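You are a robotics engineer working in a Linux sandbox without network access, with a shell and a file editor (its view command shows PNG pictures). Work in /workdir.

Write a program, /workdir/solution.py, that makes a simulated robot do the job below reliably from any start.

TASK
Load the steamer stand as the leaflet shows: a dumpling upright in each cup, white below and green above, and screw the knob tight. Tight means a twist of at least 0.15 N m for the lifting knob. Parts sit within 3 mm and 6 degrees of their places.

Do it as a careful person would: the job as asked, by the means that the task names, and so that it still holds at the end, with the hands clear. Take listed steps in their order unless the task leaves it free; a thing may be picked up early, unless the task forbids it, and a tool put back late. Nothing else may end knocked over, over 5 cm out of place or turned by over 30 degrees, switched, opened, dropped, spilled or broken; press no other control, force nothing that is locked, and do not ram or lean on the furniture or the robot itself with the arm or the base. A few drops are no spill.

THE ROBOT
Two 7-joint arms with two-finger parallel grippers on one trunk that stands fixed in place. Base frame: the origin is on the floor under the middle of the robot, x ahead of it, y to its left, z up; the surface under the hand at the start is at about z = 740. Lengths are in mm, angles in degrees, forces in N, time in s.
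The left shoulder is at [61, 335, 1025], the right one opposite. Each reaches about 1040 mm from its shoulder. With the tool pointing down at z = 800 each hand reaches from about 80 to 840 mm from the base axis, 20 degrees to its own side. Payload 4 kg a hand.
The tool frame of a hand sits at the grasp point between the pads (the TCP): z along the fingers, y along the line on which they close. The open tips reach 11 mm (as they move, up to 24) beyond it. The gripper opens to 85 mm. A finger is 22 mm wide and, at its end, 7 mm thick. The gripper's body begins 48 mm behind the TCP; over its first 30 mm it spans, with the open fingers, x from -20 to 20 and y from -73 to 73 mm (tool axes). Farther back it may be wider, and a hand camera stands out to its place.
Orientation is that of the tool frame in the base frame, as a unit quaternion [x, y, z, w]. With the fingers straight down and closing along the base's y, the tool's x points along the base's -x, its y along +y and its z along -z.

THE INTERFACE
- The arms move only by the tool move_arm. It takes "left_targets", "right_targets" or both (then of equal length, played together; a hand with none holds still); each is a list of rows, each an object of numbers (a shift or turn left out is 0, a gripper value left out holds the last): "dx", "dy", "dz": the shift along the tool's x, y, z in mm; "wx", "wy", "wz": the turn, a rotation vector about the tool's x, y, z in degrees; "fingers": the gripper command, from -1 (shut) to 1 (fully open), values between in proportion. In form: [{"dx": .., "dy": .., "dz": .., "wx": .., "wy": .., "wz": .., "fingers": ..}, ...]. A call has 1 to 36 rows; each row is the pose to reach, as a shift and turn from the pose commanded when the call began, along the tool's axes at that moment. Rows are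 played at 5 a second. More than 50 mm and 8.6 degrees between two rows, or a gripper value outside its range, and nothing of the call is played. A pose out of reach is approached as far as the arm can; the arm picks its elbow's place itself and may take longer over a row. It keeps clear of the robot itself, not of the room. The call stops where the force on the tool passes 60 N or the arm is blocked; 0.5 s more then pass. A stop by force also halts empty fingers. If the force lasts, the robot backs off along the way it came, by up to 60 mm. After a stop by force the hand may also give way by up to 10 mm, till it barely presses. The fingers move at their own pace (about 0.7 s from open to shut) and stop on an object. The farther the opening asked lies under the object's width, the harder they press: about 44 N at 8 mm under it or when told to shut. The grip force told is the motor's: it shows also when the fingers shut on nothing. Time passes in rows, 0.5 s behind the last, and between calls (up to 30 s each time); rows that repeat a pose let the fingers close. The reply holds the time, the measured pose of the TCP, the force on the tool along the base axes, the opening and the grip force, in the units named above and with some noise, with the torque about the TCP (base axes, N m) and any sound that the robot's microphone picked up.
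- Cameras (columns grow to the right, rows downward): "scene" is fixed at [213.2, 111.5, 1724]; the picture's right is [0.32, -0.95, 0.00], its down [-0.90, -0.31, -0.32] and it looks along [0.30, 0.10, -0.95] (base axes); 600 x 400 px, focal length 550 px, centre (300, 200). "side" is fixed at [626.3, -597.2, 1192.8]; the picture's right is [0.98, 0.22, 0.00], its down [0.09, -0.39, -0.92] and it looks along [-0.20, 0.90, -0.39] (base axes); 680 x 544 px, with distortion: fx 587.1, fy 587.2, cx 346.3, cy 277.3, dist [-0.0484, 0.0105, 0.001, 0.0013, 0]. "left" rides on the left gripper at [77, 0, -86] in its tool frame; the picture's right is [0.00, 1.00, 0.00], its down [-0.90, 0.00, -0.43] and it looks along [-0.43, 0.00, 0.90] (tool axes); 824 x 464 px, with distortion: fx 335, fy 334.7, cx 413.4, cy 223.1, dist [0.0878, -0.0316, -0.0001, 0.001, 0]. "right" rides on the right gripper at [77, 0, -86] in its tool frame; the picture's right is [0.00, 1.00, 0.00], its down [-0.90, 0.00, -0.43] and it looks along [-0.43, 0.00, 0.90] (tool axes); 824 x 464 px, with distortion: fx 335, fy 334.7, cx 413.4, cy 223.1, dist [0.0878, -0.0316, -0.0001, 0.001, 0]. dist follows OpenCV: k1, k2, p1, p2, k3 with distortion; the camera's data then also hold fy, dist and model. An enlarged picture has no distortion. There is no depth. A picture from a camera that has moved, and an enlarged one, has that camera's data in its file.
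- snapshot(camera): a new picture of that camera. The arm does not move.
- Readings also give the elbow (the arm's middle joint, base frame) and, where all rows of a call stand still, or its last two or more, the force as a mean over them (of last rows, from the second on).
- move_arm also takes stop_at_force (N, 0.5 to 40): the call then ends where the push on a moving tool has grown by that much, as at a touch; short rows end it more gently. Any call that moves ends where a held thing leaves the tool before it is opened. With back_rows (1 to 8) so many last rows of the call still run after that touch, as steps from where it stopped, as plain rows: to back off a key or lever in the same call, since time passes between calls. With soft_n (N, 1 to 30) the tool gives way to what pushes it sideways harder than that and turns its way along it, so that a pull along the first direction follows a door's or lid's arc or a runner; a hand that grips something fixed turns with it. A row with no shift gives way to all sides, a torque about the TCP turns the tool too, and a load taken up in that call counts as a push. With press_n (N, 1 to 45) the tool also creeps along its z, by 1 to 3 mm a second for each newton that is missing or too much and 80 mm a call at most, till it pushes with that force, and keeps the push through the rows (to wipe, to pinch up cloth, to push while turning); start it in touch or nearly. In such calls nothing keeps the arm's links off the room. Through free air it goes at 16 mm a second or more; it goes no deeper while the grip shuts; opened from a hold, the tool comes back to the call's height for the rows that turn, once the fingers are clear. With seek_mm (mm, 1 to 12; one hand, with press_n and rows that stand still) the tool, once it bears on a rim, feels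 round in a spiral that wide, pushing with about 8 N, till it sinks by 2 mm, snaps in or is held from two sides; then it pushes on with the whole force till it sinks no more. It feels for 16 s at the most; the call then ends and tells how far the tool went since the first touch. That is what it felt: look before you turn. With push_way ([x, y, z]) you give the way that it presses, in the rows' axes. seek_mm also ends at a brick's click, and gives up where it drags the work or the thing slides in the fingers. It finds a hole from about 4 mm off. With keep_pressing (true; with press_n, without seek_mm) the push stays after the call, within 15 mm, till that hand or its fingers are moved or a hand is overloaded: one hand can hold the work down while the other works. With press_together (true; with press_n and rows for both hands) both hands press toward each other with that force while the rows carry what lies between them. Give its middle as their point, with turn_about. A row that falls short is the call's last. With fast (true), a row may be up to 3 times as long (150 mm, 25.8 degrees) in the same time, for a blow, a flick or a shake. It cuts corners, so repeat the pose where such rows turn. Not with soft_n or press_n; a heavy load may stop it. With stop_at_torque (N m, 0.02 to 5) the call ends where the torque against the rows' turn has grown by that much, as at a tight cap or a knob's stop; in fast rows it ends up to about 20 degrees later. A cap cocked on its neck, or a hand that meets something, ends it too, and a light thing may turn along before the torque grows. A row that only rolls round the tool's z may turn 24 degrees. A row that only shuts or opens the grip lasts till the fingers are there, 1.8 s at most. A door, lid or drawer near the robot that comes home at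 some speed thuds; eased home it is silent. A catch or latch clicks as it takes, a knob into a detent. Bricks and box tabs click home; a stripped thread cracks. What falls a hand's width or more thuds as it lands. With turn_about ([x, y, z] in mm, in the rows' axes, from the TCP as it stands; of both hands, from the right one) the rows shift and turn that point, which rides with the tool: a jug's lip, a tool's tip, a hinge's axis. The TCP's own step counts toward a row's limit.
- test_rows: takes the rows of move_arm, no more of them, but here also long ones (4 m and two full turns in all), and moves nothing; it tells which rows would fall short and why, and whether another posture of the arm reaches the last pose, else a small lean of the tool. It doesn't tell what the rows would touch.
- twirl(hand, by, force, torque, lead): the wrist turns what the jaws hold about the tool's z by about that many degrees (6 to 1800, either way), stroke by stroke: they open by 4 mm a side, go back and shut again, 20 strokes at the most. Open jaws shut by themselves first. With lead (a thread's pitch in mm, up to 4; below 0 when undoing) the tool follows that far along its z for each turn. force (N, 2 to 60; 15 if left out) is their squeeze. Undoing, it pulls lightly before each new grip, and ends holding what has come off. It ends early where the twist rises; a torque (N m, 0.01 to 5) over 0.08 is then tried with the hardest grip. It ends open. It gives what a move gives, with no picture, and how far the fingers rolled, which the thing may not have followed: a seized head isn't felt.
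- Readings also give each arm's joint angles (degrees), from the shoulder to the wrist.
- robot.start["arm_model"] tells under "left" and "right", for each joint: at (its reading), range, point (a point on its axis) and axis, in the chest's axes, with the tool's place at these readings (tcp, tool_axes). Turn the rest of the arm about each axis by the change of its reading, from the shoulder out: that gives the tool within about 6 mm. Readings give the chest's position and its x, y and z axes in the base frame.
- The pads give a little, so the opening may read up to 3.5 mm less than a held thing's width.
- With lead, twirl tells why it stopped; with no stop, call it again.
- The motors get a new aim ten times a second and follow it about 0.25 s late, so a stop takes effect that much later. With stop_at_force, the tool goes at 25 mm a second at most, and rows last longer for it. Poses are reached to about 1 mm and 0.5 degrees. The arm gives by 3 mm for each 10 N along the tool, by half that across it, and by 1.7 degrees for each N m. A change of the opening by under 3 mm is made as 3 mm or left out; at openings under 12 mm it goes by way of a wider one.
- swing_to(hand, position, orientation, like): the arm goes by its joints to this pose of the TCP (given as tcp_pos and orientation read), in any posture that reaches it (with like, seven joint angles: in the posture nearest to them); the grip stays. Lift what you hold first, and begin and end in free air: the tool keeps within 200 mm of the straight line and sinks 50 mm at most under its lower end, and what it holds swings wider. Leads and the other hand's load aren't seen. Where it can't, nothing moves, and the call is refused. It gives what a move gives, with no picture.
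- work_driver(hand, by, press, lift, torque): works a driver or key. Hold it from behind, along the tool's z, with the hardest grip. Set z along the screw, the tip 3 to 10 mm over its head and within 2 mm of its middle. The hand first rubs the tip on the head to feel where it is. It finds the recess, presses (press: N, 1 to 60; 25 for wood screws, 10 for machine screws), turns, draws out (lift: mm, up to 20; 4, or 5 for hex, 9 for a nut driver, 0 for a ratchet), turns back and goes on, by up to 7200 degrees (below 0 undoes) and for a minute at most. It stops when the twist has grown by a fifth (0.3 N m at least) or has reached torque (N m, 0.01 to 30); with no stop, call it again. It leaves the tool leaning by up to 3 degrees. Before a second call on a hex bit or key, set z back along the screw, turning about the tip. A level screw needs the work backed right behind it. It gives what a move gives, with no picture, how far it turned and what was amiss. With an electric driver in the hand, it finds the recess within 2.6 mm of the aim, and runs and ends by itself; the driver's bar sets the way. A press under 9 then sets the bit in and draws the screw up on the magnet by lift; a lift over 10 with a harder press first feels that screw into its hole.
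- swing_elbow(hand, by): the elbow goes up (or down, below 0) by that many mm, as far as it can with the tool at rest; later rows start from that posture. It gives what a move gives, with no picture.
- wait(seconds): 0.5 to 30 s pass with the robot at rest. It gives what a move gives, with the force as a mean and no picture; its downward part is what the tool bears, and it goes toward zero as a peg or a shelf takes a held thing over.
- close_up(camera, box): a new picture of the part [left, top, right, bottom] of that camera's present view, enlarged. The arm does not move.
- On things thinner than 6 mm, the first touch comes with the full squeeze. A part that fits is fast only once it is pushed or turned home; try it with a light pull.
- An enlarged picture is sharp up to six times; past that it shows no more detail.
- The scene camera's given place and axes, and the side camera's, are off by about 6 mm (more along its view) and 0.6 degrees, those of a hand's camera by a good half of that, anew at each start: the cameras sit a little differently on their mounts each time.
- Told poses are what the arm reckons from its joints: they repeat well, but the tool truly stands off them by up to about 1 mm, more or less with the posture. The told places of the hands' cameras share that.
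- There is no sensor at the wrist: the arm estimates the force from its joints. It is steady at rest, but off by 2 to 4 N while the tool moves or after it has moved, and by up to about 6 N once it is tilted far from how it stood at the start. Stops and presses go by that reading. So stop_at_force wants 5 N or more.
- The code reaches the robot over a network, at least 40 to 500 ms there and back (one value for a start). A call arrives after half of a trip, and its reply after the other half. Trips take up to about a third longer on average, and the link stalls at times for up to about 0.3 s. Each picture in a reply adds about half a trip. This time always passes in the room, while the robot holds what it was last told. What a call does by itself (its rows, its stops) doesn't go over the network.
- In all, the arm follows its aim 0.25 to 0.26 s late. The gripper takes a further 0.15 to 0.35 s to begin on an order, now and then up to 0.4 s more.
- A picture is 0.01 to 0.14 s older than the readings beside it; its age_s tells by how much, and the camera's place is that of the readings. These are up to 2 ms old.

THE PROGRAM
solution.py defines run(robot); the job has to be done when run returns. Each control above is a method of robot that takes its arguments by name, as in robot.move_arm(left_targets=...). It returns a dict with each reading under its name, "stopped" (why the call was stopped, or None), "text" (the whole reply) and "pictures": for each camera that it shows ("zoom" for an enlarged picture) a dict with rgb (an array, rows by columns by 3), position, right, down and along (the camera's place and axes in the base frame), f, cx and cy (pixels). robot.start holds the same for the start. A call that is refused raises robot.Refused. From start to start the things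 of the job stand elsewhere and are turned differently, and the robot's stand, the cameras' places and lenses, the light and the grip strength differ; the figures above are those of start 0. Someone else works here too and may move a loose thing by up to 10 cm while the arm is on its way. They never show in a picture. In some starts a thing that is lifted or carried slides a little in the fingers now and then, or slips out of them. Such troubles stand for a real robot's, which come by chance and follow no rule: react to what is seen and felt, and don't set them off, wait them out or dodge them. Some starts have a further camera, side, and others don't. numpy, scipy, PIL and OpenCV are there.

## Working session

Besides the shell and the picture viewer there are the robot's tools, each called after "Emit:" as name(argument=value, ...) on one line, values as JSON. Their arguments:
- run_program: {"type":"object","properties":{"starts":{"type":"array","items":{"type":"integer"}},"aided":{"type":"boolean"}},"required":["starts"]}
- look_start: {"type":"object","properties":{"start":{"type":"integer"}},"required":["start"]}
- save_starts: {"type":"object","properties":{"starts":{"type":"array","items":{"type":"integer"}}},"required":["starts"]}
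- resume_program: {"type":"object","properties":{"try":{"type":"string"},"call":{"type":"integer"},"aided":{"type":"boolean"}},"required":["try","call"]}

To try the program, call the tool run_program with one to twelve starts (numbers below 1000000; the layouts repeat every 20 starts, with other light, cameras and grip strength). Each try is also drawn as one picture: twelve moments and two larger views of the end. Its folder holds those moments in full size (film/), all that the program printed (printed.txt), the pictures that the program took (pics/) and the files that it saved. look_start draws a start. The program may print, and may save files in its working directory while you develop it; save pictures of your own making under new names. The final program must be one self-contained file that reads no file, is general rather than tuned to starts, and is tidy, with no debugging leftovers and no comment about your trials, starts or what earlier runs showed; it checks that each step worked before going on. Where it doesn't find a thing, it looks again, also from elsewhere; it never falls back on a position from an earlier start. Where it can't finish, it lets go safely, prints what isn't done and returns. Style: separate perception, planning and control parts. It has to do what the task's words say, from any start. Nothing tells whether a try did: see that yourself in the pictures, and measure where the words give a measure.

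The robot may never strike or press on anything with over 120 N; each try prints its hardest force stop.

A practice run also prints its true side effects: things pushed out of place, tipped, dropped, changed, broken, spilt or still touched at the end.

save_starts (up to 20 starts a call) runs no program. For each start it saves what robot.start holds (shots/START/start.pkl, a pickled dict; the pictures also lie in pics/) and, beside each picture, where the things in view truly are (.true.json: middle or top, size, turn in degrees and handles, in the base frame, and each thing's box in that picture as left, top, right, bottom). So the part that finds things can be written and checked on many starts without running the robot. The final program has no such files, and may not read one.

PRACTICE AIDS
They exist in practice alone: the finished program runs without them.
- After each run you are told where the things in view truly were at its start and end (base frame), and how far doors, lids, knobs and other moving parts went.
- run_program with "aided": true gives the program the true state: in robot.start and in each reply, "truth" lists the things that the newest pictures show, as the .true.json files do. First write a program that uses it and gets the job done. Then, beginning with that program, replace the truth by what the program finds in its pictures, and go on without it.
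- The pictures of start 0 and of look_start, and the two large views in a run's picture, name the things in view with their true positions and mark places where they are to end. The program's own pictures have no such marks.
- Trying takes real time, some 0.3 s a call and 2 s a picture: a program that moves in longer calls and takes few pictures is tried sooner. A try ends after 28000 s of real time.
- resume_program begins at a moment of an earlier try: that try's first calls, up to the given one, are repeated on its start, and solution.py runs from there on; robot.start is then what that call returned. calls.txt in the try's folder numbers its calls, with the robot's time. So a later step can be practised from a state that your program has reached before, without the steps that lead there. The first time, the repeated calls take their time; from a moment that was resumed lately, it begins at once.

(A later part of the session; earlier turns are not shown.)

```bash
cd /workdir && cat src/b1_view.py src/b2_outline.py src/b3_pleats.py
```

```text
# =============================================================================
# Perception
# =============================================================================


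class View:
    """A picture of the hand camera, with the geometry to measure in it."""

    def __init__(self, picture, tool, opening, mount_error):
        axes = np.array([picture["right"], picture["down"], picture["along"]], float).T
        self.told = pose(picture["position"], Rotation.from_matrix(axes).as_matrix())
        self.mount_error = mount_error
        self.focal = np.array([picture["f"], picture.get("fy", picture["f"])], float)
        self.centre = np.array([picture["cx"], picture["cy"]], float)
        self.distortion = np.asarray(picture.get("dist", np.zeros(5)), float)
        self.rgb = picture["rgb"].astype(np.float32)
        self.free = self._free_of_hand(tool, opening)

    @property
    def pose(self):
        return self.told @ self.mount_error

    @property
    def position(self):
        return self.pose[:3, 3]

    def project(self, points, camera=None):
        """Pixels of points; those outside the lens's field land far off the picture."""
        camera = self.pose if camera is None else camera
        local = (points - camera[:3, 3]) @ camera[:3, :3]
        depth = np.maximum(local[..., 2], 1e-3)
        x, y = local[..., 0] / depth, local[..., 1] / depth
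        k1, k2, p1, p2, k3 = self.distortion
        r2 = np.minimum(x * x + y * y, 2.4)
        gain = 1 + r2 * (k1 + r2 * (k2 + r2 * k3))
        bent = np.stack([x * gain + 2 * p1 * x * y + p2 * (r2 + 2 * x * x),
                         y * gain + p1 * (r2 + 2 * y * y) + 2 * p2 * x * y], -1)
        return np.clip(bent * self.focal + self.centre, -9e3, 9e3)

    def scale(self, point):
        """Pixels to the millimetre at a point."""
        return self.focal[0] / max((point - self.position) @ self.pose[:3, 2], 20.0)

    def smoothed(self, point, blur):
        """The picture, blurred by so many millimetres as measured at a point."""
        return cv2.GaussianBlur(self.rgb, (0, 0), max(blur * self.scale(point), 0.6))

    @staticmethod
    def sample(image, pixels, border=cv2.BORDER_REPLICATE):
        grid = pixels.astype(np.float32).reshape(-1, pixels.shape[-2], 2)
        values = cv2.remap(image, grid, None, cv2.INTER_LINEAR, borderMode=border)
        return values.reshape(pixels.shape[:-1] + image.shape[2:])

    def shows(self, pixels):
        return self.sample(self.free, pixels, cv2.BORDER_CONSTANT) > 0.99

    def _free_of_hand(self, tool, opening):
        free = np.ones(self.rgb.shape[:2], np.float32)
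        for box in hand_boxes(opening):
            if box[2][1] > -70:
                axes = [np.linspace(low - 0.5, high + 0.5, 5) for low, high in box]
                points = carry(tool, np.stack(np.meshgrid(*axes), -1).reshape(-1, 3))
                ahead = (points - self.position) @ self.pose[:3, 2] > 15.0
                hull = cv2.convexHull(self.project(points[ahead]).round().astype(np.int32))
                cv2.fillConvexPoly(free, hull, 0.0)
        return free


class Chart:
    """A regular grid on a plane, on which pictures can be laid out flat."""

    def __init__(self, plane, low, high, step):
        self.plane, self.low, self.step = plane, np.asarray(low, float), step
        x, y = (np.arange(a, b, step) for a, b in zip(low, high))
        self.points = carry(plane, np.stack(np.meshgrid(x, y, 0.0), -1)[:, :, 0])

    def flat(self, view):
        """A view's colours on the grid, and where it shows the grid."""
        pixels = view.project(self.points)
        image = view.smoothed(self.points.mean((0, 1)), self.step / 2.5)
        return view.sample(image, pixels), view.shows(pixels)

    def place(self, cells):
        """Plane coordinates of (row, column) cells."""
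        return self.low + self.step * np.asarray(cells, float)[..., ::-1]


def peaks(image, spacing, least):
    """(Row, column) of an image's local maxima, strongest first."""
    cells = np.argwhere((image >= ndimage.maximum_filter(image, spacing)) & (image > least))
    return cells[np.argsort(-image[tuple(cells.T)])]


def nudged(where, change):
    """A pose shifted and turned along its own axes."""
    return where @ pose(change[:3], turn(change[3:]))


# ----- Plates, by the pattern of their vents ---------------------------------

def dark_spots(view, chart):
    """Plane coordinates of what looks like vents on a chart."""
    rgb, shown = chart.flat(view)
    grey = rgb.mean(2)
    size = int(5.5 / chart.step) | 1
    ground = cv2.morphologyEx(grey, cv2.MORPH_CLOSE, cv2.getStructuringElement(cv2.MORPH_ELLIPSE, (size, size)))
    depth = cv2.GaussianBlur((ground - grey) / (ground + 20.0), (0, 0), 0.8 / chart.step)
    cells = peaks(depth * ndimage.binary_erosion(shown, iterations=size // 2), size, 0.13)[:400]
    if not len(cells):
        return np.zeros((0, 2))
    angles = np.radians(np.arange(0, 360, 30))
    around = cells[:, None] + 3.6 / chart.step * np.stack([np.sin(angles), np.cos(angles)], -1)
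    lone = View.sample(depth, around[..., ::-1]).max(1) < 0.6 * depth[tuple(cells.T)]
    offsets = np.argwhere(np.ones((size, size))) - size // 2
    patches = cells[lone, None] + offsets
    weights = depth[patches[..., 0], patches[..., 1]]
    weights = np.maximum(weights - 0.5 * weights.max(1, keepdims=True), 0.0)
    return chart.place((patches * weights[..., None]).sum(1) / weights.sum(1)[:, None])


def vent_groups(spots):
    """Each six spots that form a triangle of vents: their indices, and the plate's pose in the spots' plane."""
    tree, groups = KDTree(spots), []
    for apex, near in zip(spots, tree.query_ball_point(spots, 14.0)):
        for a, b in itertools.permutations(spots[near] - apex, 2):
            if a[0] * b[1] - a[1] * b[0] > 60.0 and np.linalg.norm(a - b) > np.linalg.norm([a, b], axis=1).max():
                gaps, members = tree.query(apex + [0 * a, a, b, 2 * a, a + b, 2 * b])
                if gaps.max() < 2.0:
                    middle = pose(np.r_[spots[members].mean(0), 0.0], turn(bearing(a + b) * UP))
                    groups.append((members, middle @ pose(-VENTS[:6].mean(0))))
    return groups


def fit_vents(view, plate, vents, pixels):
    """A plate's pose, refined in all six ways so that some of its vents fall on some pixels."""
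    def misfit(change):
        where = nudged(plate, change)
        errors = (view.project(carry(where, vents)) - pixels).ravel() / view.scale(where[:3, 3])
        return np.r_[errors, 0.02 * change[3:5]]

    return nudged(plate, least_squares(misfit, np.zeros(6), loss="soft_l1", f_scale=0.15, max_nfev=40).x)


def match_vents(view, plate, pixels, gate):
    """The vents of a plate that fall near one of some pixels, and those pixels."""
    gaps, nearest = KDTree(pixels).query(view.project(carry(plate, VENTS)))
    matched = gaps < gate * view.scale(plate[:3, 3])
    return VENTS[matched], pixels[nearest[matched]]


def spot_pixels(view, chart, spots):
    return view.project(carry(chart.plane, np.c_[spots, np.zeros(len(spots))]))


def vent_sightings(view, plate):
    """The vents that a view shows where a plate's pose puts them, and their pixels."""
    chart = Chart(plate @ pose(FLOOR_HEIGHT * UP), (-88, -88), (88, 88), 0.4)
    return match_vents(view, plate, spot_pixels(view, chart, dark_spots(view, chart)), 1.2)


def plates_on(view, chart):
    """Poses of the plates whose floors lie about in a chart's plane; best seen first."""
    spots = dark_spots(view, chart)
    pixels, groups, options = spot_pixels(view, chart, spots), vent_groups(spots), []
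    for members, seed in groups:
        vents, seen = [VENTS[:6]], [pixels[members]]
        for others, other in groups:
            angle = bearing(other[:3, 0]) - bearing(seed[:3, 0])
            quarter = round(angle / 90.0) % 4
            if quarter and apart(seed, other) < 45.0 and abs(wrap(angle, 90.0)) < 25.0:
                vents.append(VENTS[6 * quarter:6 * quarter + 6])
                seen.append(pixels[others])
        plate = fit_vents(view, chart.plane @ seed, np.vstack(vents), np.vstack(seen))
        for gate in (3.0, 1.5):
            plate = fit_vents(view, plate, *match_vents(view, plate, pixels, gate))
        options.append((len(match_vents(view, plate, pixels, 0.8)[0]), plate))
    plates = []
    for count, plate in sorted(options, key=lambda option: -option[0]):
        if count >= 10 and all(apart(plate, other) > 30.0 for other in plates):
            plates.append(plate)
    return [fit_vents(view, plate, *vent_sightings(view, plate)) for plate in plates]


def find_plate(view, expected, reach):
    """A plate within some reach of an expected pose, turned as nearly like it as its symmetry allows."""
    half = PLATE.radius + reach + 15.0
    chart = Chart(expected @ pose(FLOOR_HEIGHT * UP), (-half, -half), (half, half), 0.6)
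    for plate in plates_on(view, chart):
        if difference(expected, plate)[0] < reach:
            return min((plate @ pose(rotation=turn(quarter * UP)) for quarter in (0, 90, 180, 270)),
                       key=lambda turned: difference(expected, turned)[1])
    return None


def calibrate(sightings, plate):
    """The hand camera's error on its mount and a level plate's pose, from views of its vents."""
    def misfit(change):
        error, where = nudged(np.eye(4), change[:6]), nudged(plate, np.r_[change[6:9], 0, 0, change[9]])
        errors = [(view.project(carry(where, vents), view.told @ error) - pixels).ravel()
                  / view.scale(where[:3, 3]) for view, vents, pixels in sightings]
        return np.concatenate(errors + [0.2 * change[:3], change[3:6]])

    solution = least_squares(misfit, np.zeros(10), loss="soft_l1", f_scale=0.5)
    change = solution.x
    return nudged(np.eye(4), change[:6]), nudged(plate, np.r_[change[6:9], 0, 0, change[9]]), solution.fun


# ----- Round parts, by their outlines ----------------------------------------

def circle(height, radius, count=72):
    angles = np.linspace(0, 2 * np.pi, count, endpoint=False)
    return np.stack([radius * np.cos(angles), radius * np.sin(angles), np.full(count, float(height))], -1)


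def edge_field(image, blur, faint=0.08):
    """Edge strength from 0 to 1, as a vector at twice the edge normal's angle."""
    gx, gy = (cv2.Sobel(image, cv2.CV_32F, dx, 1 - dx) / 8.0 for dx in (1, 0))
    field = np.stack([(gx * gx - gy * gy).sum(2), 2 * (gx * gy).sum(2)], -1)
    size = np.linalg.norm(field, axis=2) + 1e-9
    contrast = np.sqrt(size) * 1.5 * math.hypot(blur, 1.0) / (image.mean(2) + 25.0)
    return field * (contrast / (contrast + faint) / size)[..., None]


def doubled(normals):
    x, y = normals[..., 0], normals[..., 1]
    return np.stack([x * x - y * y, 2 * x * y], -1)


class Outline:
    """The edges that a view should show of a part: points in the part's axes, normals in the picture."""

    def __init__(self, view, kind, where):
        self.view, self.scale = view, view.scale(carry(where, kind.height / 2 * UP))
        spacing = max(kind.radius / 25.0, 0.9) * self.scale
        clouds = [np.vstack([circle(*ring) for ring in body]) for body in kind.shape.bodies]
        pixels = [view.project(carry(where, cloud)).astype(np.float32) for cloud in clouds]
        corners = [cv2.convexHull(spots, returnPoints=False)[:, 0] for spots in pixels]
        loops = [(cloud[hull], [spots[other] for spots, other in zip(pixels, corners) if other is not hull])
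                 for cloud, hull in zip(clouds, corners)]
        eye = carry(np.linalg.inv(where), view.position)[2]
        loops += [(circle(height, radius), []) for height, radius in kind.shape.rings
                  if (eye > height + 20.0 if height else eye < -20.0)]
        points, normals = [], []
        for loop, covers in loops:
            loop = np.vstack([loop, loop[:1]])
            run = np.r_[0, np.linalg.norm(np.diff(view.project(carry(where, loop)), axis=0), axis=1).cumsum()]
            stops = np.linspace(0, run[-1], int(np.clip(run[-1] / spacing, 8, 200)), endpoint=False)
            loop = np.stack([np.interp(stops, run, values) for values in loop.T], -1)
            spots = view.project(carry(where, loop))
            along = unit(np.roll(spots, -1, 0) - np.roll(spots, 1, 0) + 1e-9)
            bare = [all(cv2.pointPolygonTest(cover, tuple(spot), False) < 0 for cover in covers) for spot in spots]
            points.append(loop[bare])
            normals.append(along[bare, ::-1] * (1, -1))
        self.points, self.normals = np.vstack(points), np.vstack(normals)

    def scores(self, field, where, shifts):
        """Sums of the edge evidence and of the points in sight, for each shift of the part."""
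        pixels = self.view.project(carry(where, self.points) + shifts[:, None])
        shown = self.view.shows(pixels)
        evidence = (self.view.sample(field, pixels) * doubled(self.normals)).sum(2)
        return (evidence * shown).sum(1), shown.sum(1)

    def edges(self, image, where, reach):
        """The pixels of the picture's edges next to the points, and how clear each is."""
        offsets = np.linspace(-reach, reach, 25) * self.scale
        pixels = self.view.project(carry(where, self.points))
        lines = pixels[:, None] + offsets[:, None] * self.normals[:, None]
        colours = self.view.sample(image, lines)
        slope = np.linalg.norm(np.gradient(colours, axis=1), axis=2) / (offsets[1] - offsets[0]) * self.scale
        crest = (slope[:, 1:-1] >= slope[:, :-2]) & (slope[:, 1:-1] > slope[:, 2:])
        nearness = np.exp(-2.0 * np.linspace(-1, 1, 25)[1:-1] ** 2)
        best = np.argmax(slope[:, 1:-1] * crest * nearness, axis=1) + 1
        before, top, after = (slope[np.arange(len(best)), best + step] for step in (-1, 0, 1))
        fine = np.clip((before - after) / np.minimum(2 * (before - 2 * top + after), -1e-6), -0.5, 0.5)
        contrast = top / (colours.mean((1, 2)) + 25.0)
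        clearness = contrast / (contrast + 0.15) * crest.any(1) * self.view.shows(lines).all(1)
        return pixels + np.interp(best + fine, np.arange(25), offsets)[:, None] * self.normals, clearness


@dataclass
class Fit:
    """A part's pose as found in pictures, and the share of its outline that they bear out."""
    pose: np.ndarray
    support: float


def outline_evidence(views, kind, where, shifts):
    """How well the views' edges bear out a part's outline, for each shift of a pose."""
    evidence, count, full = 0.0, 0.0, 0.0
    for view in views:
        outline = Outline(view, kind, where)
        field = edge_field(view.smoothed(where[:3, 3], 0.5), 0.5 * outline.scale)
        sums = outline.scores(field, where, shifts)
        evidence, count, full = evidence + sums[0], count + sums[1], full + len(outline.points)
    return evidence / (count + 0.25 * full)


def search_outline(views, kind, where, shifts):
    """The best of some shifts of a pose, by the edges that the views show."""
    return shifted(where, shifts[np.argmax(outline_evidence(views, kind, where, shifts))])


def fit_outline(views, kind, where, slides, swings=(), pivot=None):
    """Refine a pose by shifts along some directions and turns about some axes through a pivot."""
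    ways = np.array([np.r_[way, 0, 0, 0] for way in slides] + [np.r_[0, 0, 0, way] for way in swings], float)
    pivot = carry(where, kind.height / 2 * UP) if pivot is None else pivot
    start, change = where, np.zeros(len(ways))
    images = [view.smoothed(pivot, 0.25) for view in views]

    def moved(change):
        step = change @ ways
        return pose(pivot + step[:3], turn(step[3:])) @ pose(-pivot) @ start

    for reach in (2.5, 1.6, 1.2):
        outlines = [Outline(view, kind, where) for view in views]
        found = [outline.edges(image, where, reach) for outline, image in zip(outlines, images)]
        clearness = np.concatenate([clear for _, clear in found])

        def gaps(change):
            where = moved(change)
            return np.concatenate([((outline.view.project(carry(where, outline.points)) - pixels)
                                    * outline.normals).sum(1) / outline.scale
                                   for outline, (pixels, _) in zip(outlines, found)])

        change = least_squares(lambda change: np.r_[clearness * gaps(change), 0.03 * change], change,
                               loss="cauchy", f_scale=0.08 * reach, max_nfev=15).x
        where = moved(change)
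    in_sight = max(np.count_nonzero(clearness), 0.3 * len(clearness))
    return Fit(where, float((clearness * np.exp(-(gaps(change) / 0.7) ** 2)).sum() / in_sight))


def grid(directions, reach, step=1.0):
    """Shifts that fill a ball of some reach, along given directions."""
    steps = np.arange(-math.floor(reach / step), math.floor(reach / step) + 1) * step
    shifts = np.stack(np.meshgrid(*[steps] * len(directions)), -1).reshape(-1, len(directions)) @ np.array(directions)
    return shifts[np.linalg.norm(shifts, axis=1) <= reach]


# ----- Dumplings, by their pleats as well -------------------------------------

def pleat_model():
    """Points on a dumpling's top, the way that creases run there, and the surface's normals."""
    outward, level = circle(0.0, 1.0, 36), np.tile(UP, (36, 1))
    rings = [(circle(29.3, 5.2, 36), np.cross(UP, outward), level),
             (circle(30.0, 3.2, 36), outward, level)]
    rings += [(circle(height, radius, 36), unit(outward - 0.9 * UP), unit(0.9 * outward + UP))
              for height, radius in PLEATED_TOP]
    return [np.vstack(values) for values in zip(*rings)]


def pleat_evidence(view, where, shifts):
    """How well a view's creases bear out a dumpling, for each shift of a pose."""
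    points, runs, normals = pleat_model()
    points, runs, normals = carry(where, points), runs @ where[:3, :3].T, normals @ where[:3, :3].T
    along = unit(view.project(points + 0.5 * runs) - view.project(points) + 1e-9)
    field = edge_field(view.smoothed(where[:3, 3], 0.35), 0.35 * view.scale(where[:3, 3]), 0.025)
    pixels = view.project(points + shifts[:, None])
    facing = np.clip(3.0 * (normals * unit(view.position - points)).sum(1) - 0.6, 0.0, 1.0) * view.shows(pixels)
    evidence = -(facing * (view.sample(field, pixels) * doubled(along)).sum(2)).sum(1)
    return evidence / (facing.sum(1) + 0.15 * len(points))


def search_dumpling(view, where, shifts):
    """The best of some shifts of a dumpling's pose, by its outline and its pleats together."""
    evidence = outline_evidence([view], WHITE, where, shifts) + pleat_evidence(view, where, shifts)
    return Fit(shifted(where, shifts[np.argmax(evidence)]), float(evidence.max()))
```

```bash
cd /workdir && cat src/b4_survey.py src/c_plan.py
```

```text
# ----- Close measurements of a part whose place is roughly known -------------

LEAST_SUPPORT, DUMPLING_SUPPORT = 0.38, 0.58


def measure_standing(view, kind, guess, floors=()):
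    """A part that stands near a guess, at the same height or at that of a floor that suits it better."""
    fit = fit_outline([view], kind, search_outline([view], kind, guess, grid(LEVEL, 8.0)), LEVEL)
    if floors:
        free = fit_outline([view], kind, fit_outline([view], kind, fit.pose, np.eye(3)).pose, np.eye(3)).pose
        floor = min([guess[2, 3], *floors], key=lambda floor: abs(floor - free[2, 3]))
        if abs(floor - guess[2, 3]) > 3.0:
            fit = max(fit, fit_outline([view], kind, at_height(free, floor), LEVEL), key=lambda fit: fit.support)
    return fit


def measure_height(views, kind, guess):
    """The pose of an upright part that may stand higher or lower than a guess."""
    return fit_outline(views, kind, search_outline(views, kind, guess, grid([UP], 10.0)), np.eye(3)).pose


def measure_held(view, kind, tool, opening, guess):
    """A part between the pads, which may have slid along them or swung about the line on which they close."""
    x, y, z = tool[:3, :3].T
    if kind in DUMPLINGS:
        side = unit(np.cross(y, guess[:3, 2]))
        guess = pose(guess[:3, 3], np.column_stack([side, np.cross(guess[:3, 2], side), guess[:3, 2]]))
        squash = np.diag([1.0, min((opening + 1.7) / (2 * kind.radius), 1.0), 1.0, 1.0])
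        fit = search_dumpling(view, guess @ squash, grid([side], 8.0, 0.5))
        return Fit(fit.pose @ np.linalg.inv(squash), fit.support)
    pivot, fits = carry(guess, kind.pinch_height * UP), []
    for swing in (0.0, 8.0, -8.0, 16.0, -16.0, 24.0, -24.0):
        start = pose(pivot, turn(swing * y)) @ pose(-pivot) @ guess
        start = search_outline([view], kind, start, grid([x, z], 9.0))
        fits.append(fit_outline([view], kind, fit_outline([view], kind, start, [x, y, z]).pose, [x, y, z], [y]))
        if fits[-1].support > 0.65:
            break
    return max(fits, key=lambda fit: fit.support)


# ----- Colours, and the search of the table ----------------------------------

TABLE_CHART = Chart(pose(NOMINAL_TABLE * UP), (100, -450), (950, 800), 3.0)


class Palette:
    """Tells colours apart by how they differ from the table's wood, which undoes a colour cast."""

    def __init__(self, view):
        rgb, shown = TABLE_CHART.flat(view)
        tints = self._tint(rgb[shown])
        tints = tints[np.abs(tints[:, 1]) < 0.2]
        self.reference = np.median(tints[tints[:, 0] > np.percentile(tints[:, 0], 93) - 0.15], axis=0)

    @staticmethod
    def _tint(rgb):
        red, green, blue = np.moveaxis(np.log(rgb + 8.0), -1, 0)
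        return np.stack([red - blue, green - (red + blue) / 2], -1)

    def _offsets(self, rgb):
        """Warmth and greenness of colours, as against the wood."""
        return np.moveaxis(self._tint(rgb) - self.reference, -1, 0)

    def wood(self, rgb):
        warmth, greenness = self._offsets(rgb)
        return (np.abs(warmth) < 0.22) & (np.abs(greenness) < 0.09)

    def board(self, rgb):
        return self._offsets(rgb)[0] < -0.65

    def like(self, kind, rgb, view):
        """Where colours from a view could belong to a kind of part."""
        warmth, greenness = self._offsets(rgb)
        if kind is GREEN:
            return greenness > 0.13
        grey = (warmth < -0.18) & (greenness < 0.13) & ~self.board(rgb)
        sparse = view.rgb[::8, ::8]
        wood = self.wood(sparse)
        light = rgb.mean(-1) / (np.median(sparse[wood].mean(-1)) if wood.mean() > 0.03 else 0.6 * sparse.mean())
        if kind is WHITE:
            return grey & (light > 0.9)
        return grey & (light < 0.9) if kind is KNOB else grey


class Room:
    """The table, and what hems it in: a wall at its left end, the leaflet leaning away at the back, clutter."""

    def __init__(self, views, palette):
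        wood, board = False, False
        for view in views:
            rgb, shown = TABLE_CHART.flat(view)
            wood = wood | ndimage.binary_opening(shown & palette.wood(rgb) & (rgb.mean(2) > 25), iterations=2)
            board = board | shown & palette.board(rgb)
        cells = np.argwhere(wood & (wood.sum(1, keepdims=True) > 8))
        places = TABLE_CHART.place(cells)
        self.area, self.wall = (places.min(0), places.max(0)), places[:, 1].max()
        hull = cv2.convexHull(cells[:, ::-1].astype(np.int32))
        top = cv2.fillConvexPoly(np.zeros(wood.shape, np.uint8), hull, 1).astype(bool)
        labels, count = ndimage.label(ndimage.binary_opening(top & ~wood & ~board, iterations=3))
        patches = [TABLE_CHART.place(np.argwhere(labels == n + 1)) for n in range(count)]
        sheet = max(patches, key=lambda patch: len(patch) * (patch[:, 0].max() > self.area[1][0] - 100.0))
        rows = np.unique(sheet[:, 1])
        front = np.array([sheet[sheet[:, 1] == y, 0].min() for y in rows])
        self.leaflet_foot = np.median(front) - 6.0
        self.leaflet_span = rows[front < self.leaflet_foot + 30.0][[0, -1]]
        others = np.vstack([np.zeros((0, 2))] + [patch for patch in patches if patch is not sheet and len(patch) > 400])
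        self.covered = np.unique(np.round(others / 20.0), axis=0) * 20.0
        self.clutter = np.zeros((0, 2))

    def explain(self, parts):
        """Count as clutter whatever covers the table and is not one of these parts."""
        unexplained = np.all([np.linalg.norm(self.covered - part.pose[:2, 3], axis=1) > part.kind.radius + 45.0
                              for part in parts], axis=0)
        self.clutter = self.covered[unexplained]

    def on_leaflet(self, point):
        return point[0] > self.leaflet_foot and self.leaflet_span[0] - 60.0 < point[1] < self.leaflet_span[1] + 60.0


def disc(radius):
    size = math.ceil(radius)
    return (np.hypot(*np.mgrid[-size:size + 1, -size:size + 1]) <= radius).astype(np.float32)


def colour_spots(views, palette, kind, height, area):
    """Places at a height where the views show a patch of a kind's colour and size; best first."""
    chart = Chart(pose(height * UP), *area, 2.0)
    votes, weight = 0.0, 1e-6
    for view in views:
        rgb, shown = chart.flat(view)
        steepness = shown * unit(view.position - chart.points)[..., 2] ** 8
        votes, weight = votes + steepness * palette.like(kind, rgb, view), weight + steepness
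    share = (votes / weight).astype(np.float32)
    inner, edge, outer = (disc((kind.radius + more) / chart.step) for more in (-1.0, 3.0, 9.0))
    within, near, far = (cv2.filter2D(share, -1, kernel, borderType=cv2.BORDER_CONSTANT)
                         for kernel in (inner, edge, outer))
    score = within / inner.sum() - (far - near) / (outer.sum() - edge.sum())
    return chart.place(peaks(score, int(kind.radius), 0.2)[:16])


def best_views(views, point, count=2):
    """The views that show a point most nearly from above."""
    showing = [view for view in views if view.shows(view.project(point + circle(0.0, 12.0, 8))).all()]
    return sorted(showing, key=lambda view: -unit(view.position - point)[2])[:count]


def find_standing(views, palette, room, kind, floors):
    """Fits of upright parts of a kind on the table, standing at one of some heights."""
    top = BELLY[2] if kind in DUMPLINGS else kind.height
    fits = []
    for spot in colour_spots(views, palette, kind, floors[0] + top, room.area):
        seen = np.r_[spot, floors[0] + top]
        witnesses = [] if room.on_leaflet(spot) else best_views(views, seen)
        for floor in floors if witnesses else ():
            ray = seen - witnesses[0].position
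            guess = pose(seen + ray * (floor - floors[0]) / ray[2] - top * UP)
            guess = search_outline(witnesses, kind, guess, grid(LEVEL, 7.0))
            fit = fit_outline(witnesses, kind, guess, LEVEL)
            if fit.support > 0.3:
                rise = fit_outline(witnesses, kind, fit.pose, np.eye(3)).pose[2, 3] - floor
                fits.append(Fit(fit.pose, fit.support / (1.0 + (rise / 6.0) ** 2)))
    return fits


def find_plates(views, height, area):
    """Fits of the plates that lie about level at a height within an area."""
    plane, fits = pose((height + FLOOR_HEIGHT) * UP), []
    for view in views:
        low = np.maximum(np.subtract(area[0], PLATE.radius), view.position[:2] - 280.0)
        high = np.minimum(np.add(area[1], PLATE.radius), view.position[:2] + 280.0)
        if np.all(high > low + PLATE.radius):
            fits += [Fit(plate, len(vent_sightings(view, plate)[0]) / len(VENTS))
                     for plate in plates_on(view, Chart(plane, low, high, 0.6))]
    return fits


def take_stock(views, palette, room, table, wanted, known=()):
    """The wanted parts (kinds, with repeats) that the views show on the table, besides some known ones."""
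    options = []
    for kind in set(wanted):
        if kind is PLATE:
            fits = find_plates(views, table, room.area)
        else:
            floors = [table] if kind is STAND else [table + BOARD_HEIGHT, table]
            fits = find_standing(views, palette, room, kind, floors)
        options += [(fit.support, Part(kind, fit.pose)) for fit in fits if fit.support > LEAST_SUPPORT]
    wanted, found = list(wanted), []
    for _, part in sorted(options, key=lambda option: -option[0]):
        if part.kind in wanted and all(apart(part.pose, other.pose) > 0.8 * (part.kind.radius + other.kind.radius)
                                       for other in [*known, *found]):
            wanted.remove(part.kind)
            found.append(part)
    return found


# =============================================================================
# Planning
# =============================================================================


class Mishap(Exception):
    """Something did not go as planned; the step may be tried anew."""


class Astray(Mishap):
    """A mishap which shows that things are no longer where they were seen."""


@dataclass
class Load:
    """A part in the fingers, and its pose in the tool frame."""
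    part: Part
    held: np.ndarray

    @property
    def points(self):
        kind = self.part.kind
        return carry(self.held, np.vstack([circle(height, kind.radius, 16) for height in (0.0, kind.height)]))


class World:
    """What is known about the table: where things stand and what to keep off."""

    def __init__(self, room):
        self.room, self.table = room, NOMINAL_TABLE
        self.stand, self.loose, self.fitted = None, [], []

    @property
    def top_plate(self):
        return next((part for part in reversed(self.fitted) if part.kind is PLATE), None)

    @property
    def post_top(self):
        return self.table + POST_HEIGHT

    def place_for(self, kind):
        """Where the next part, of a given kind, is to stand."""
        if kind in DUMPLINGS:
            return carry(self.top_plate.pose, CUPS[sum(part.kind is kind for part in self.fitted)])
        column = sum(HUB_HEIGHT if part.kind is PLATE else part.kind.height
                     for part in self.fitted if part.kind not in DUMPLINGS)
        return self.stand.pose[:3, 3] + (STAND.height + column + THREAD_LENGTH * (kind is KNOB)) * UP

    def move_stand(self, motion):
        for part in [self.stand, *self.fitted]:
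            part.pose = motion @ part.pose

    def obstacles(self, but=None):
        """Upright rings (x, y, inner radius, outer radius, top) round all things but one."""
        rings = [(*self.stand.pose[:2, 3], 0.0, POST_RADIUS, self.post_top)]
        rings += [(x, y, 0.0, 25.0, self.table + CLUTTER_HEIGHT) for x, y in self.room.clutter]
        for part in [self.stand, *self.loose, *self.fitted]:
            if part is not but:
                kind, (x, y, z) = part.kind, part.middle
                lean = math.sin(math.radians(tilt(part.pose)))
                radius = kind.radius + lean * max(kind.height / 2 - kind.radius / 2, 0.0)
                top = z + kind.height / 2 * abs(part.pose[2, 2]) + lean * kind.radius
                rings.append((x, y, RIM_RADIUS - 1.5 if kind is PLATE else 0.0, radius, top))
        return np.array(rings)


@functools.lru_cache(maxsize=None)
def hand_points(opening):
    """Points on the hand's surface, in the tool frame; densest at the fingertips."""
    clouds = []
    for box in hand_boxes(opening):
        step = 5.0 if box[2][1] > -20 else 9.0 if box[2][1] > -90 else 30.0
        axes = [np.linspace(a, b, math.ceil((b - a) / step) + 1) for a, b in box]
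        cloud = np.stack(np.meshgrid(*axes), -1).reshape(-1, 3)
        clouds.append(cloud[np.any((cloud == cloud.min(0)) | (cloud == cloud.max(0)), axis=1)])
    return np.vstack(clouds)


class Planner:
    """Chooses hand poses and ways that the arm reaches and that keep it off other things."""

    REACH = (272.0, 700.0)
    WRIST_TURN = 145.0
    ROOMY = 12.0
    PITCHES = (0, 10, -10, 20, -20, 30, -30)
    YAWS = np.arange(0.0, 360.0, 15.0)

    def __init__(self, world, linkage):
        self.world, self.linkage = world, linkage

    # ----- Reach and clearance -----

    @property
    def travel_height(self):
        """Height at which fingertips and loads pass over everything."""
        knob_on = any(part.kind is KNOB for part in self.world.fitted)
        return self.world.post_top + 24.0 + knob_on * KNOB.height

    def wrist_offset(self, tool):
        return tool[:3, 3] - WRIST_LENGTH * tool[:3, 2] - self.linkage.shoulder

    def wrist_turn(self, tool):
        """The last joint's angle off the middle of its range, with the elbow up."""
        return wrap(bearing(self.wrist_offset(tool)) + 180.0 - tool_angles(tool)[0])

    def strain(self, tool):
        """By how much a pose lies outside the arm's comfortable range; 0 inside."""
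        distance = np.linalg.norm(self.wrist_offset(tool))
        return (max(self.REACH[0] - distance, distance - self.REACH[1], 0.0)
                + max(abs(self.wrist_turn(tool)) - self.WRIST_TURN, 0.0))

    def room_gaps(self, points):
        """How far points keep from the leaflet (along x) and from the wall (along y)."""
        room = self.world.room
        x, y, z = points.T
        before = room.leaflet_foot + (z - self.world.table) * math.tan(math.radians(LEAFLET_LEAN)) - x
        beside = np.maximum(room.leaflet_span[0] - y, y - room.leaflet_span[1])
        return np.array([np.maximum(before, beside).min(), room.wall - y.max()])

    def clearance(self, tool, opening, rings):
        points = carry(tool, hand_points(opening))
        gap = self.room_gaps(points).min()
        points = points[points[:, 2] < self.world.post_top + self.ROOMY]
        rings = rings[np.linalg.norm(rings[:, :2] - tool[:2, 3], axis=1) < rings[:, 3] + 170.0]
        if not len(points) or not len(rings):
            return gap
        radial = np.linalg.norm(points[:, None, :2] - rings[:, :2], axis=2)
        across = np.maximum(radial - rings[:, 3], np.where(rings[:, 2] > 0, rings[:, 2] - radial, -99))
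        above = points[:, 2:] - rings[:, 4]
        outside = np.hypot(np.maximum(across, 0), np.maximum(above, 0))
        return min(gap, (outside + np.minimum(np.maximum(across, above), 0)).min())

    def cost(self, tool, opening, rings):
        """Cost of coming straight down to a pose from the travel height."""
        strain = max(self.strain(tool), self.strain(at_height(tool, self.travel_height + 50.0)))
        if strain > 40.0:
            return 1000.0 + strain
        gap = self.clearance(tool, opening, rings)
        return (3.0 * strain + max(self.ROOMY - gap, 0.0) + 10.0 * max(3.0 - gap, 0.0)
                + abs(self.wrist_turn(tool)) / 100.0)

    # ----- Ways through free air -----

    def shortfall(self, tool, body):
        """By how much a body that rides on the tool is too near the leaflet or the wall, or too low to travel."""
        points = carry(tool, body)
        return np.maximum(np.r_[20.0 - self.room_gaps(points), self.travel_height - points[:, 2].min()], 0.0)

    def raised(self, tool, body):
        return shifted(tool, self.shortfall(tool, body)[2] * UP)

    def cleared(self, tool, body):
        tool = self.raised(tool, body)
        return shifted(tool, -self.shortfall(tool, body) * (1, 1, 0))

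    def route(self, joints, goal, body, depth=0):
        """Stations (tool pose, joints) by which the arm swings to a goal, clear of everything."""
        last = self.linkage.posture(goal)
        if last is None or depth > 5:
            raise Mishap("the arm finds no way there")
        path = [self.linkage.forward(joints + (last - joints) * share)[0] for share in np.linspace(0, 1, 17)]
        lacks = np.array([self.shortfall(tool, body) for tool in path])
        excess = (lacks - np.maximum(lacks[0], lacks[-1]) - (3.0, 3.0, 6.0)).max(1)
        if excess.max() < 0.0:
            return [(goal, last)]
        worst = np.argmax(excess)
        via = shifted(path[worst], (lacks[worst] + 15.0 * (lacks[worst] > 0)) * (-1, -1, 1))
        first = self.route(joints, via, body, depth + 1)
        return first + self.route(first[-1][1], goal, body, depth + 1)

    # ----- Places to look from -----

    def viewpoint(self, spot, body, wrist_turn, pitch, height):
        """A tool pose, some height over a spot, from which the camera looks at that spot."""
        tool = tool_pose(spot + height * UP, bearing(spot - self.linkage.shoulder) + 180.0 - wrist_turn, pitch)
        camera, gaze = carry(tool, CAMERA), tool[:3, :3] @ GAZE
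        seen = camera + gaze * (spot[2] - camera[2]) / gaze[2]
        return self.cleared(shifted(tool, spot - seen), body)

    def viewpoints(self, spot, body, choices):
        """Those of some (wrist turn, pitch, height) viewpoints that the arm reaches with ease."""
        tools = [self.viewpoint(spot, body, *choice) for choice in choices]
        return [tool for tool in tools if self.strain(tool) < 20.0]

    def scan(self, attempt):
        """Tool poses from which the camera sees the whole of the work, from the wall onwards."""
        x, height = ((420.0, 215.0), (350.0, 260.0), (470.0, 190.0))[attempt % 3]
        tools = [tool_pose((x, self.world.room.wall - back, self.world.table + height), 90.0)
                 for back in np.arange(80.0, 700.0, 140.0) + 35.0 * (attempt % 3)]
        return [tool for tool in tools if self.strain(tool) < 30.0]

    def peek(self, tool, body):
        """A pose like one over the stand, moved aside so that a held plate does not hide the stand."""
        post = self.world.stand.pose[:3, 3]
        options = []
        for swing in (0, 20, -20, 40, -40, 60, -60, 90, -90, 120, -120):
            turned = pose(post, turn(swing * UP)) @ pose(-post) @ tool
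            aside = shifted(turned, 150.0 * unit((post - turned[:3, 3]) * (1, 1, 0)))
            options.append((self.strain(aside) + self.shortfall(aside, body)[:2].sum() + abs(swing) / 20.0, aside))
        return self.cleared(min(options, key=lambda option: option[0])[1], body)

    # ----- Grasps, and poses that set a part down -----

    @staticmethod
    def pinch(kind, spot, yaw, pitch):
        """The tool pose whose pads meet at a spot."""
        tool = tool_pose(spot, yaw, pitch)
        return shifted(tool, -tool[:3, 2] * (tip_reach(kind.width) - kind.pinch_depth))

    def best_pinch(self, kind, spot, pitch, rings):
        tools = [self.pinch(kind, spot, yaw, pitch) for yaw in self.YAWS]
        return min(((self.cost(tool, kind.opening, rings), tool) for tool in tools), key=lambda option: option[0])

    def rim_pinch(self, plate, side, flipped):
        """The tool pose that pinches a plate's rim; side is an angle in the plate's own axes."""
        spot = RIM_RADIUS * heading(side) + PLATE.pinch_height * UP
        return plate @ self.pinch(PLATE, spot, side + (90.0 if flipped else -90.0), 0.0)

    def plate_goals(self, place):
        """The poses in which a plate is right: square to the robot, or to the plate below."""
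        below = self.world.top_plate
        yaw = 0.0 if below is None else bearing(below.pose[:3, 0])
        return [pose(place, turn((yaw + quarter) * UP)) for quarter in (0, 90, 180, 270)]

    def release_place(self, kind, place):
        """The place at which a part is let go: the hand cannot follow the short sleeve all the way down."""
        return place + 25.0 * (kind is SHORT_SLEEVE) * UP

    def grasp(self, part, place):
        """The tool pose that takes an upright part so that it can also be stood at a place."""
        kind, rings, options = part.kind, self.world.obstacles(but=part), []
        if kind is PLATE:
            for quarter, offset, flipped in itertools.product((0, 90, 180, 270), (0.0, 22.5, 45.0), (False, True)):
                side = quarter + (offset if flipped else -offset)
                take = self.rim_pinch(part.pose, side, flipped)
                put = min(self.cost(self.rim_pinch(goal, side, flipped), kind.opening, rings)
                          + self.plate_swing(part.pose, goal) for goal in self.plate_goals(place))
                options.append((self.cost(take, kind.opening, rings) + put + (offset == 0.0), take))
        for pitch in self.PITCHES if kind is not PLATE else ():
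            penalty = 0.3 * abs(pitch) + (2.0 if pitch < 0 else 0.0)
            if not options or penalty < min(cost for cost, _ in options):
                take = self.best_pinch(kind, carry(part.pose, kind.pinch_height * UP), pitch, rings)
                put = self.best_pinch(kind, self.release_place(kind, place) + kind.pinch_height * UP, pitch, rings)
                options.append((take[0] + put[0] + penalty, take[1]))
        return min(options, key=lambda option: option[0])[1]

    @staticmethod
    def plate_swing(start, goal):
        return abs(wrap(bearing(goal[:3, 0]) - bearing(start[:3, 0]))) / 60.0

    def setting(self, load, place):
        """The pose in which a load best stands upright at a place."""
        kind, rings = load.part.kind, self.world.obstacles(but=load.part)
        grip = np.linalg.inv(load.held)
        if kind is PLATE:
            return min(self.plate_goals(place), key=lambda goal: self.plate_swing(load.part.pose, goal)
                       + self.cost(goal @ grip, kind.opening, rings))
        lift = self.release_place(kind, place) - place
        goals = [pose(place, turn((yaw - tool_angles(grip)[0]) * UP)) for yaw in self.YAWS]
        return min(goals, key=lambda goal: self.cost(shifted(goal @ grip, lift), kind.opening, rings))

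    def knob_pinch(self, knob):
        """The tool pose from which the knob is twirled, with the wrist wound back for a stroke."""
        spot = carry(knob.pose, KNOB.pinch_height * UP)
        return self.pinch(KNOB, spot, bearing(spot - self.linkage.shoulder) + 180.0 + 100.0, 0.0)

    def lowest_on_post(self, tool, kind):
        """A pose, raised till the hand's body clears the post that rises between the fingers."""
        while self.clearance(tool, kind.width, self.world.obstacles()[:1]) < 2.0 and tool[2, 3] < self.travel_height:
            tool = shifted(tool, UP)
        return tool
```

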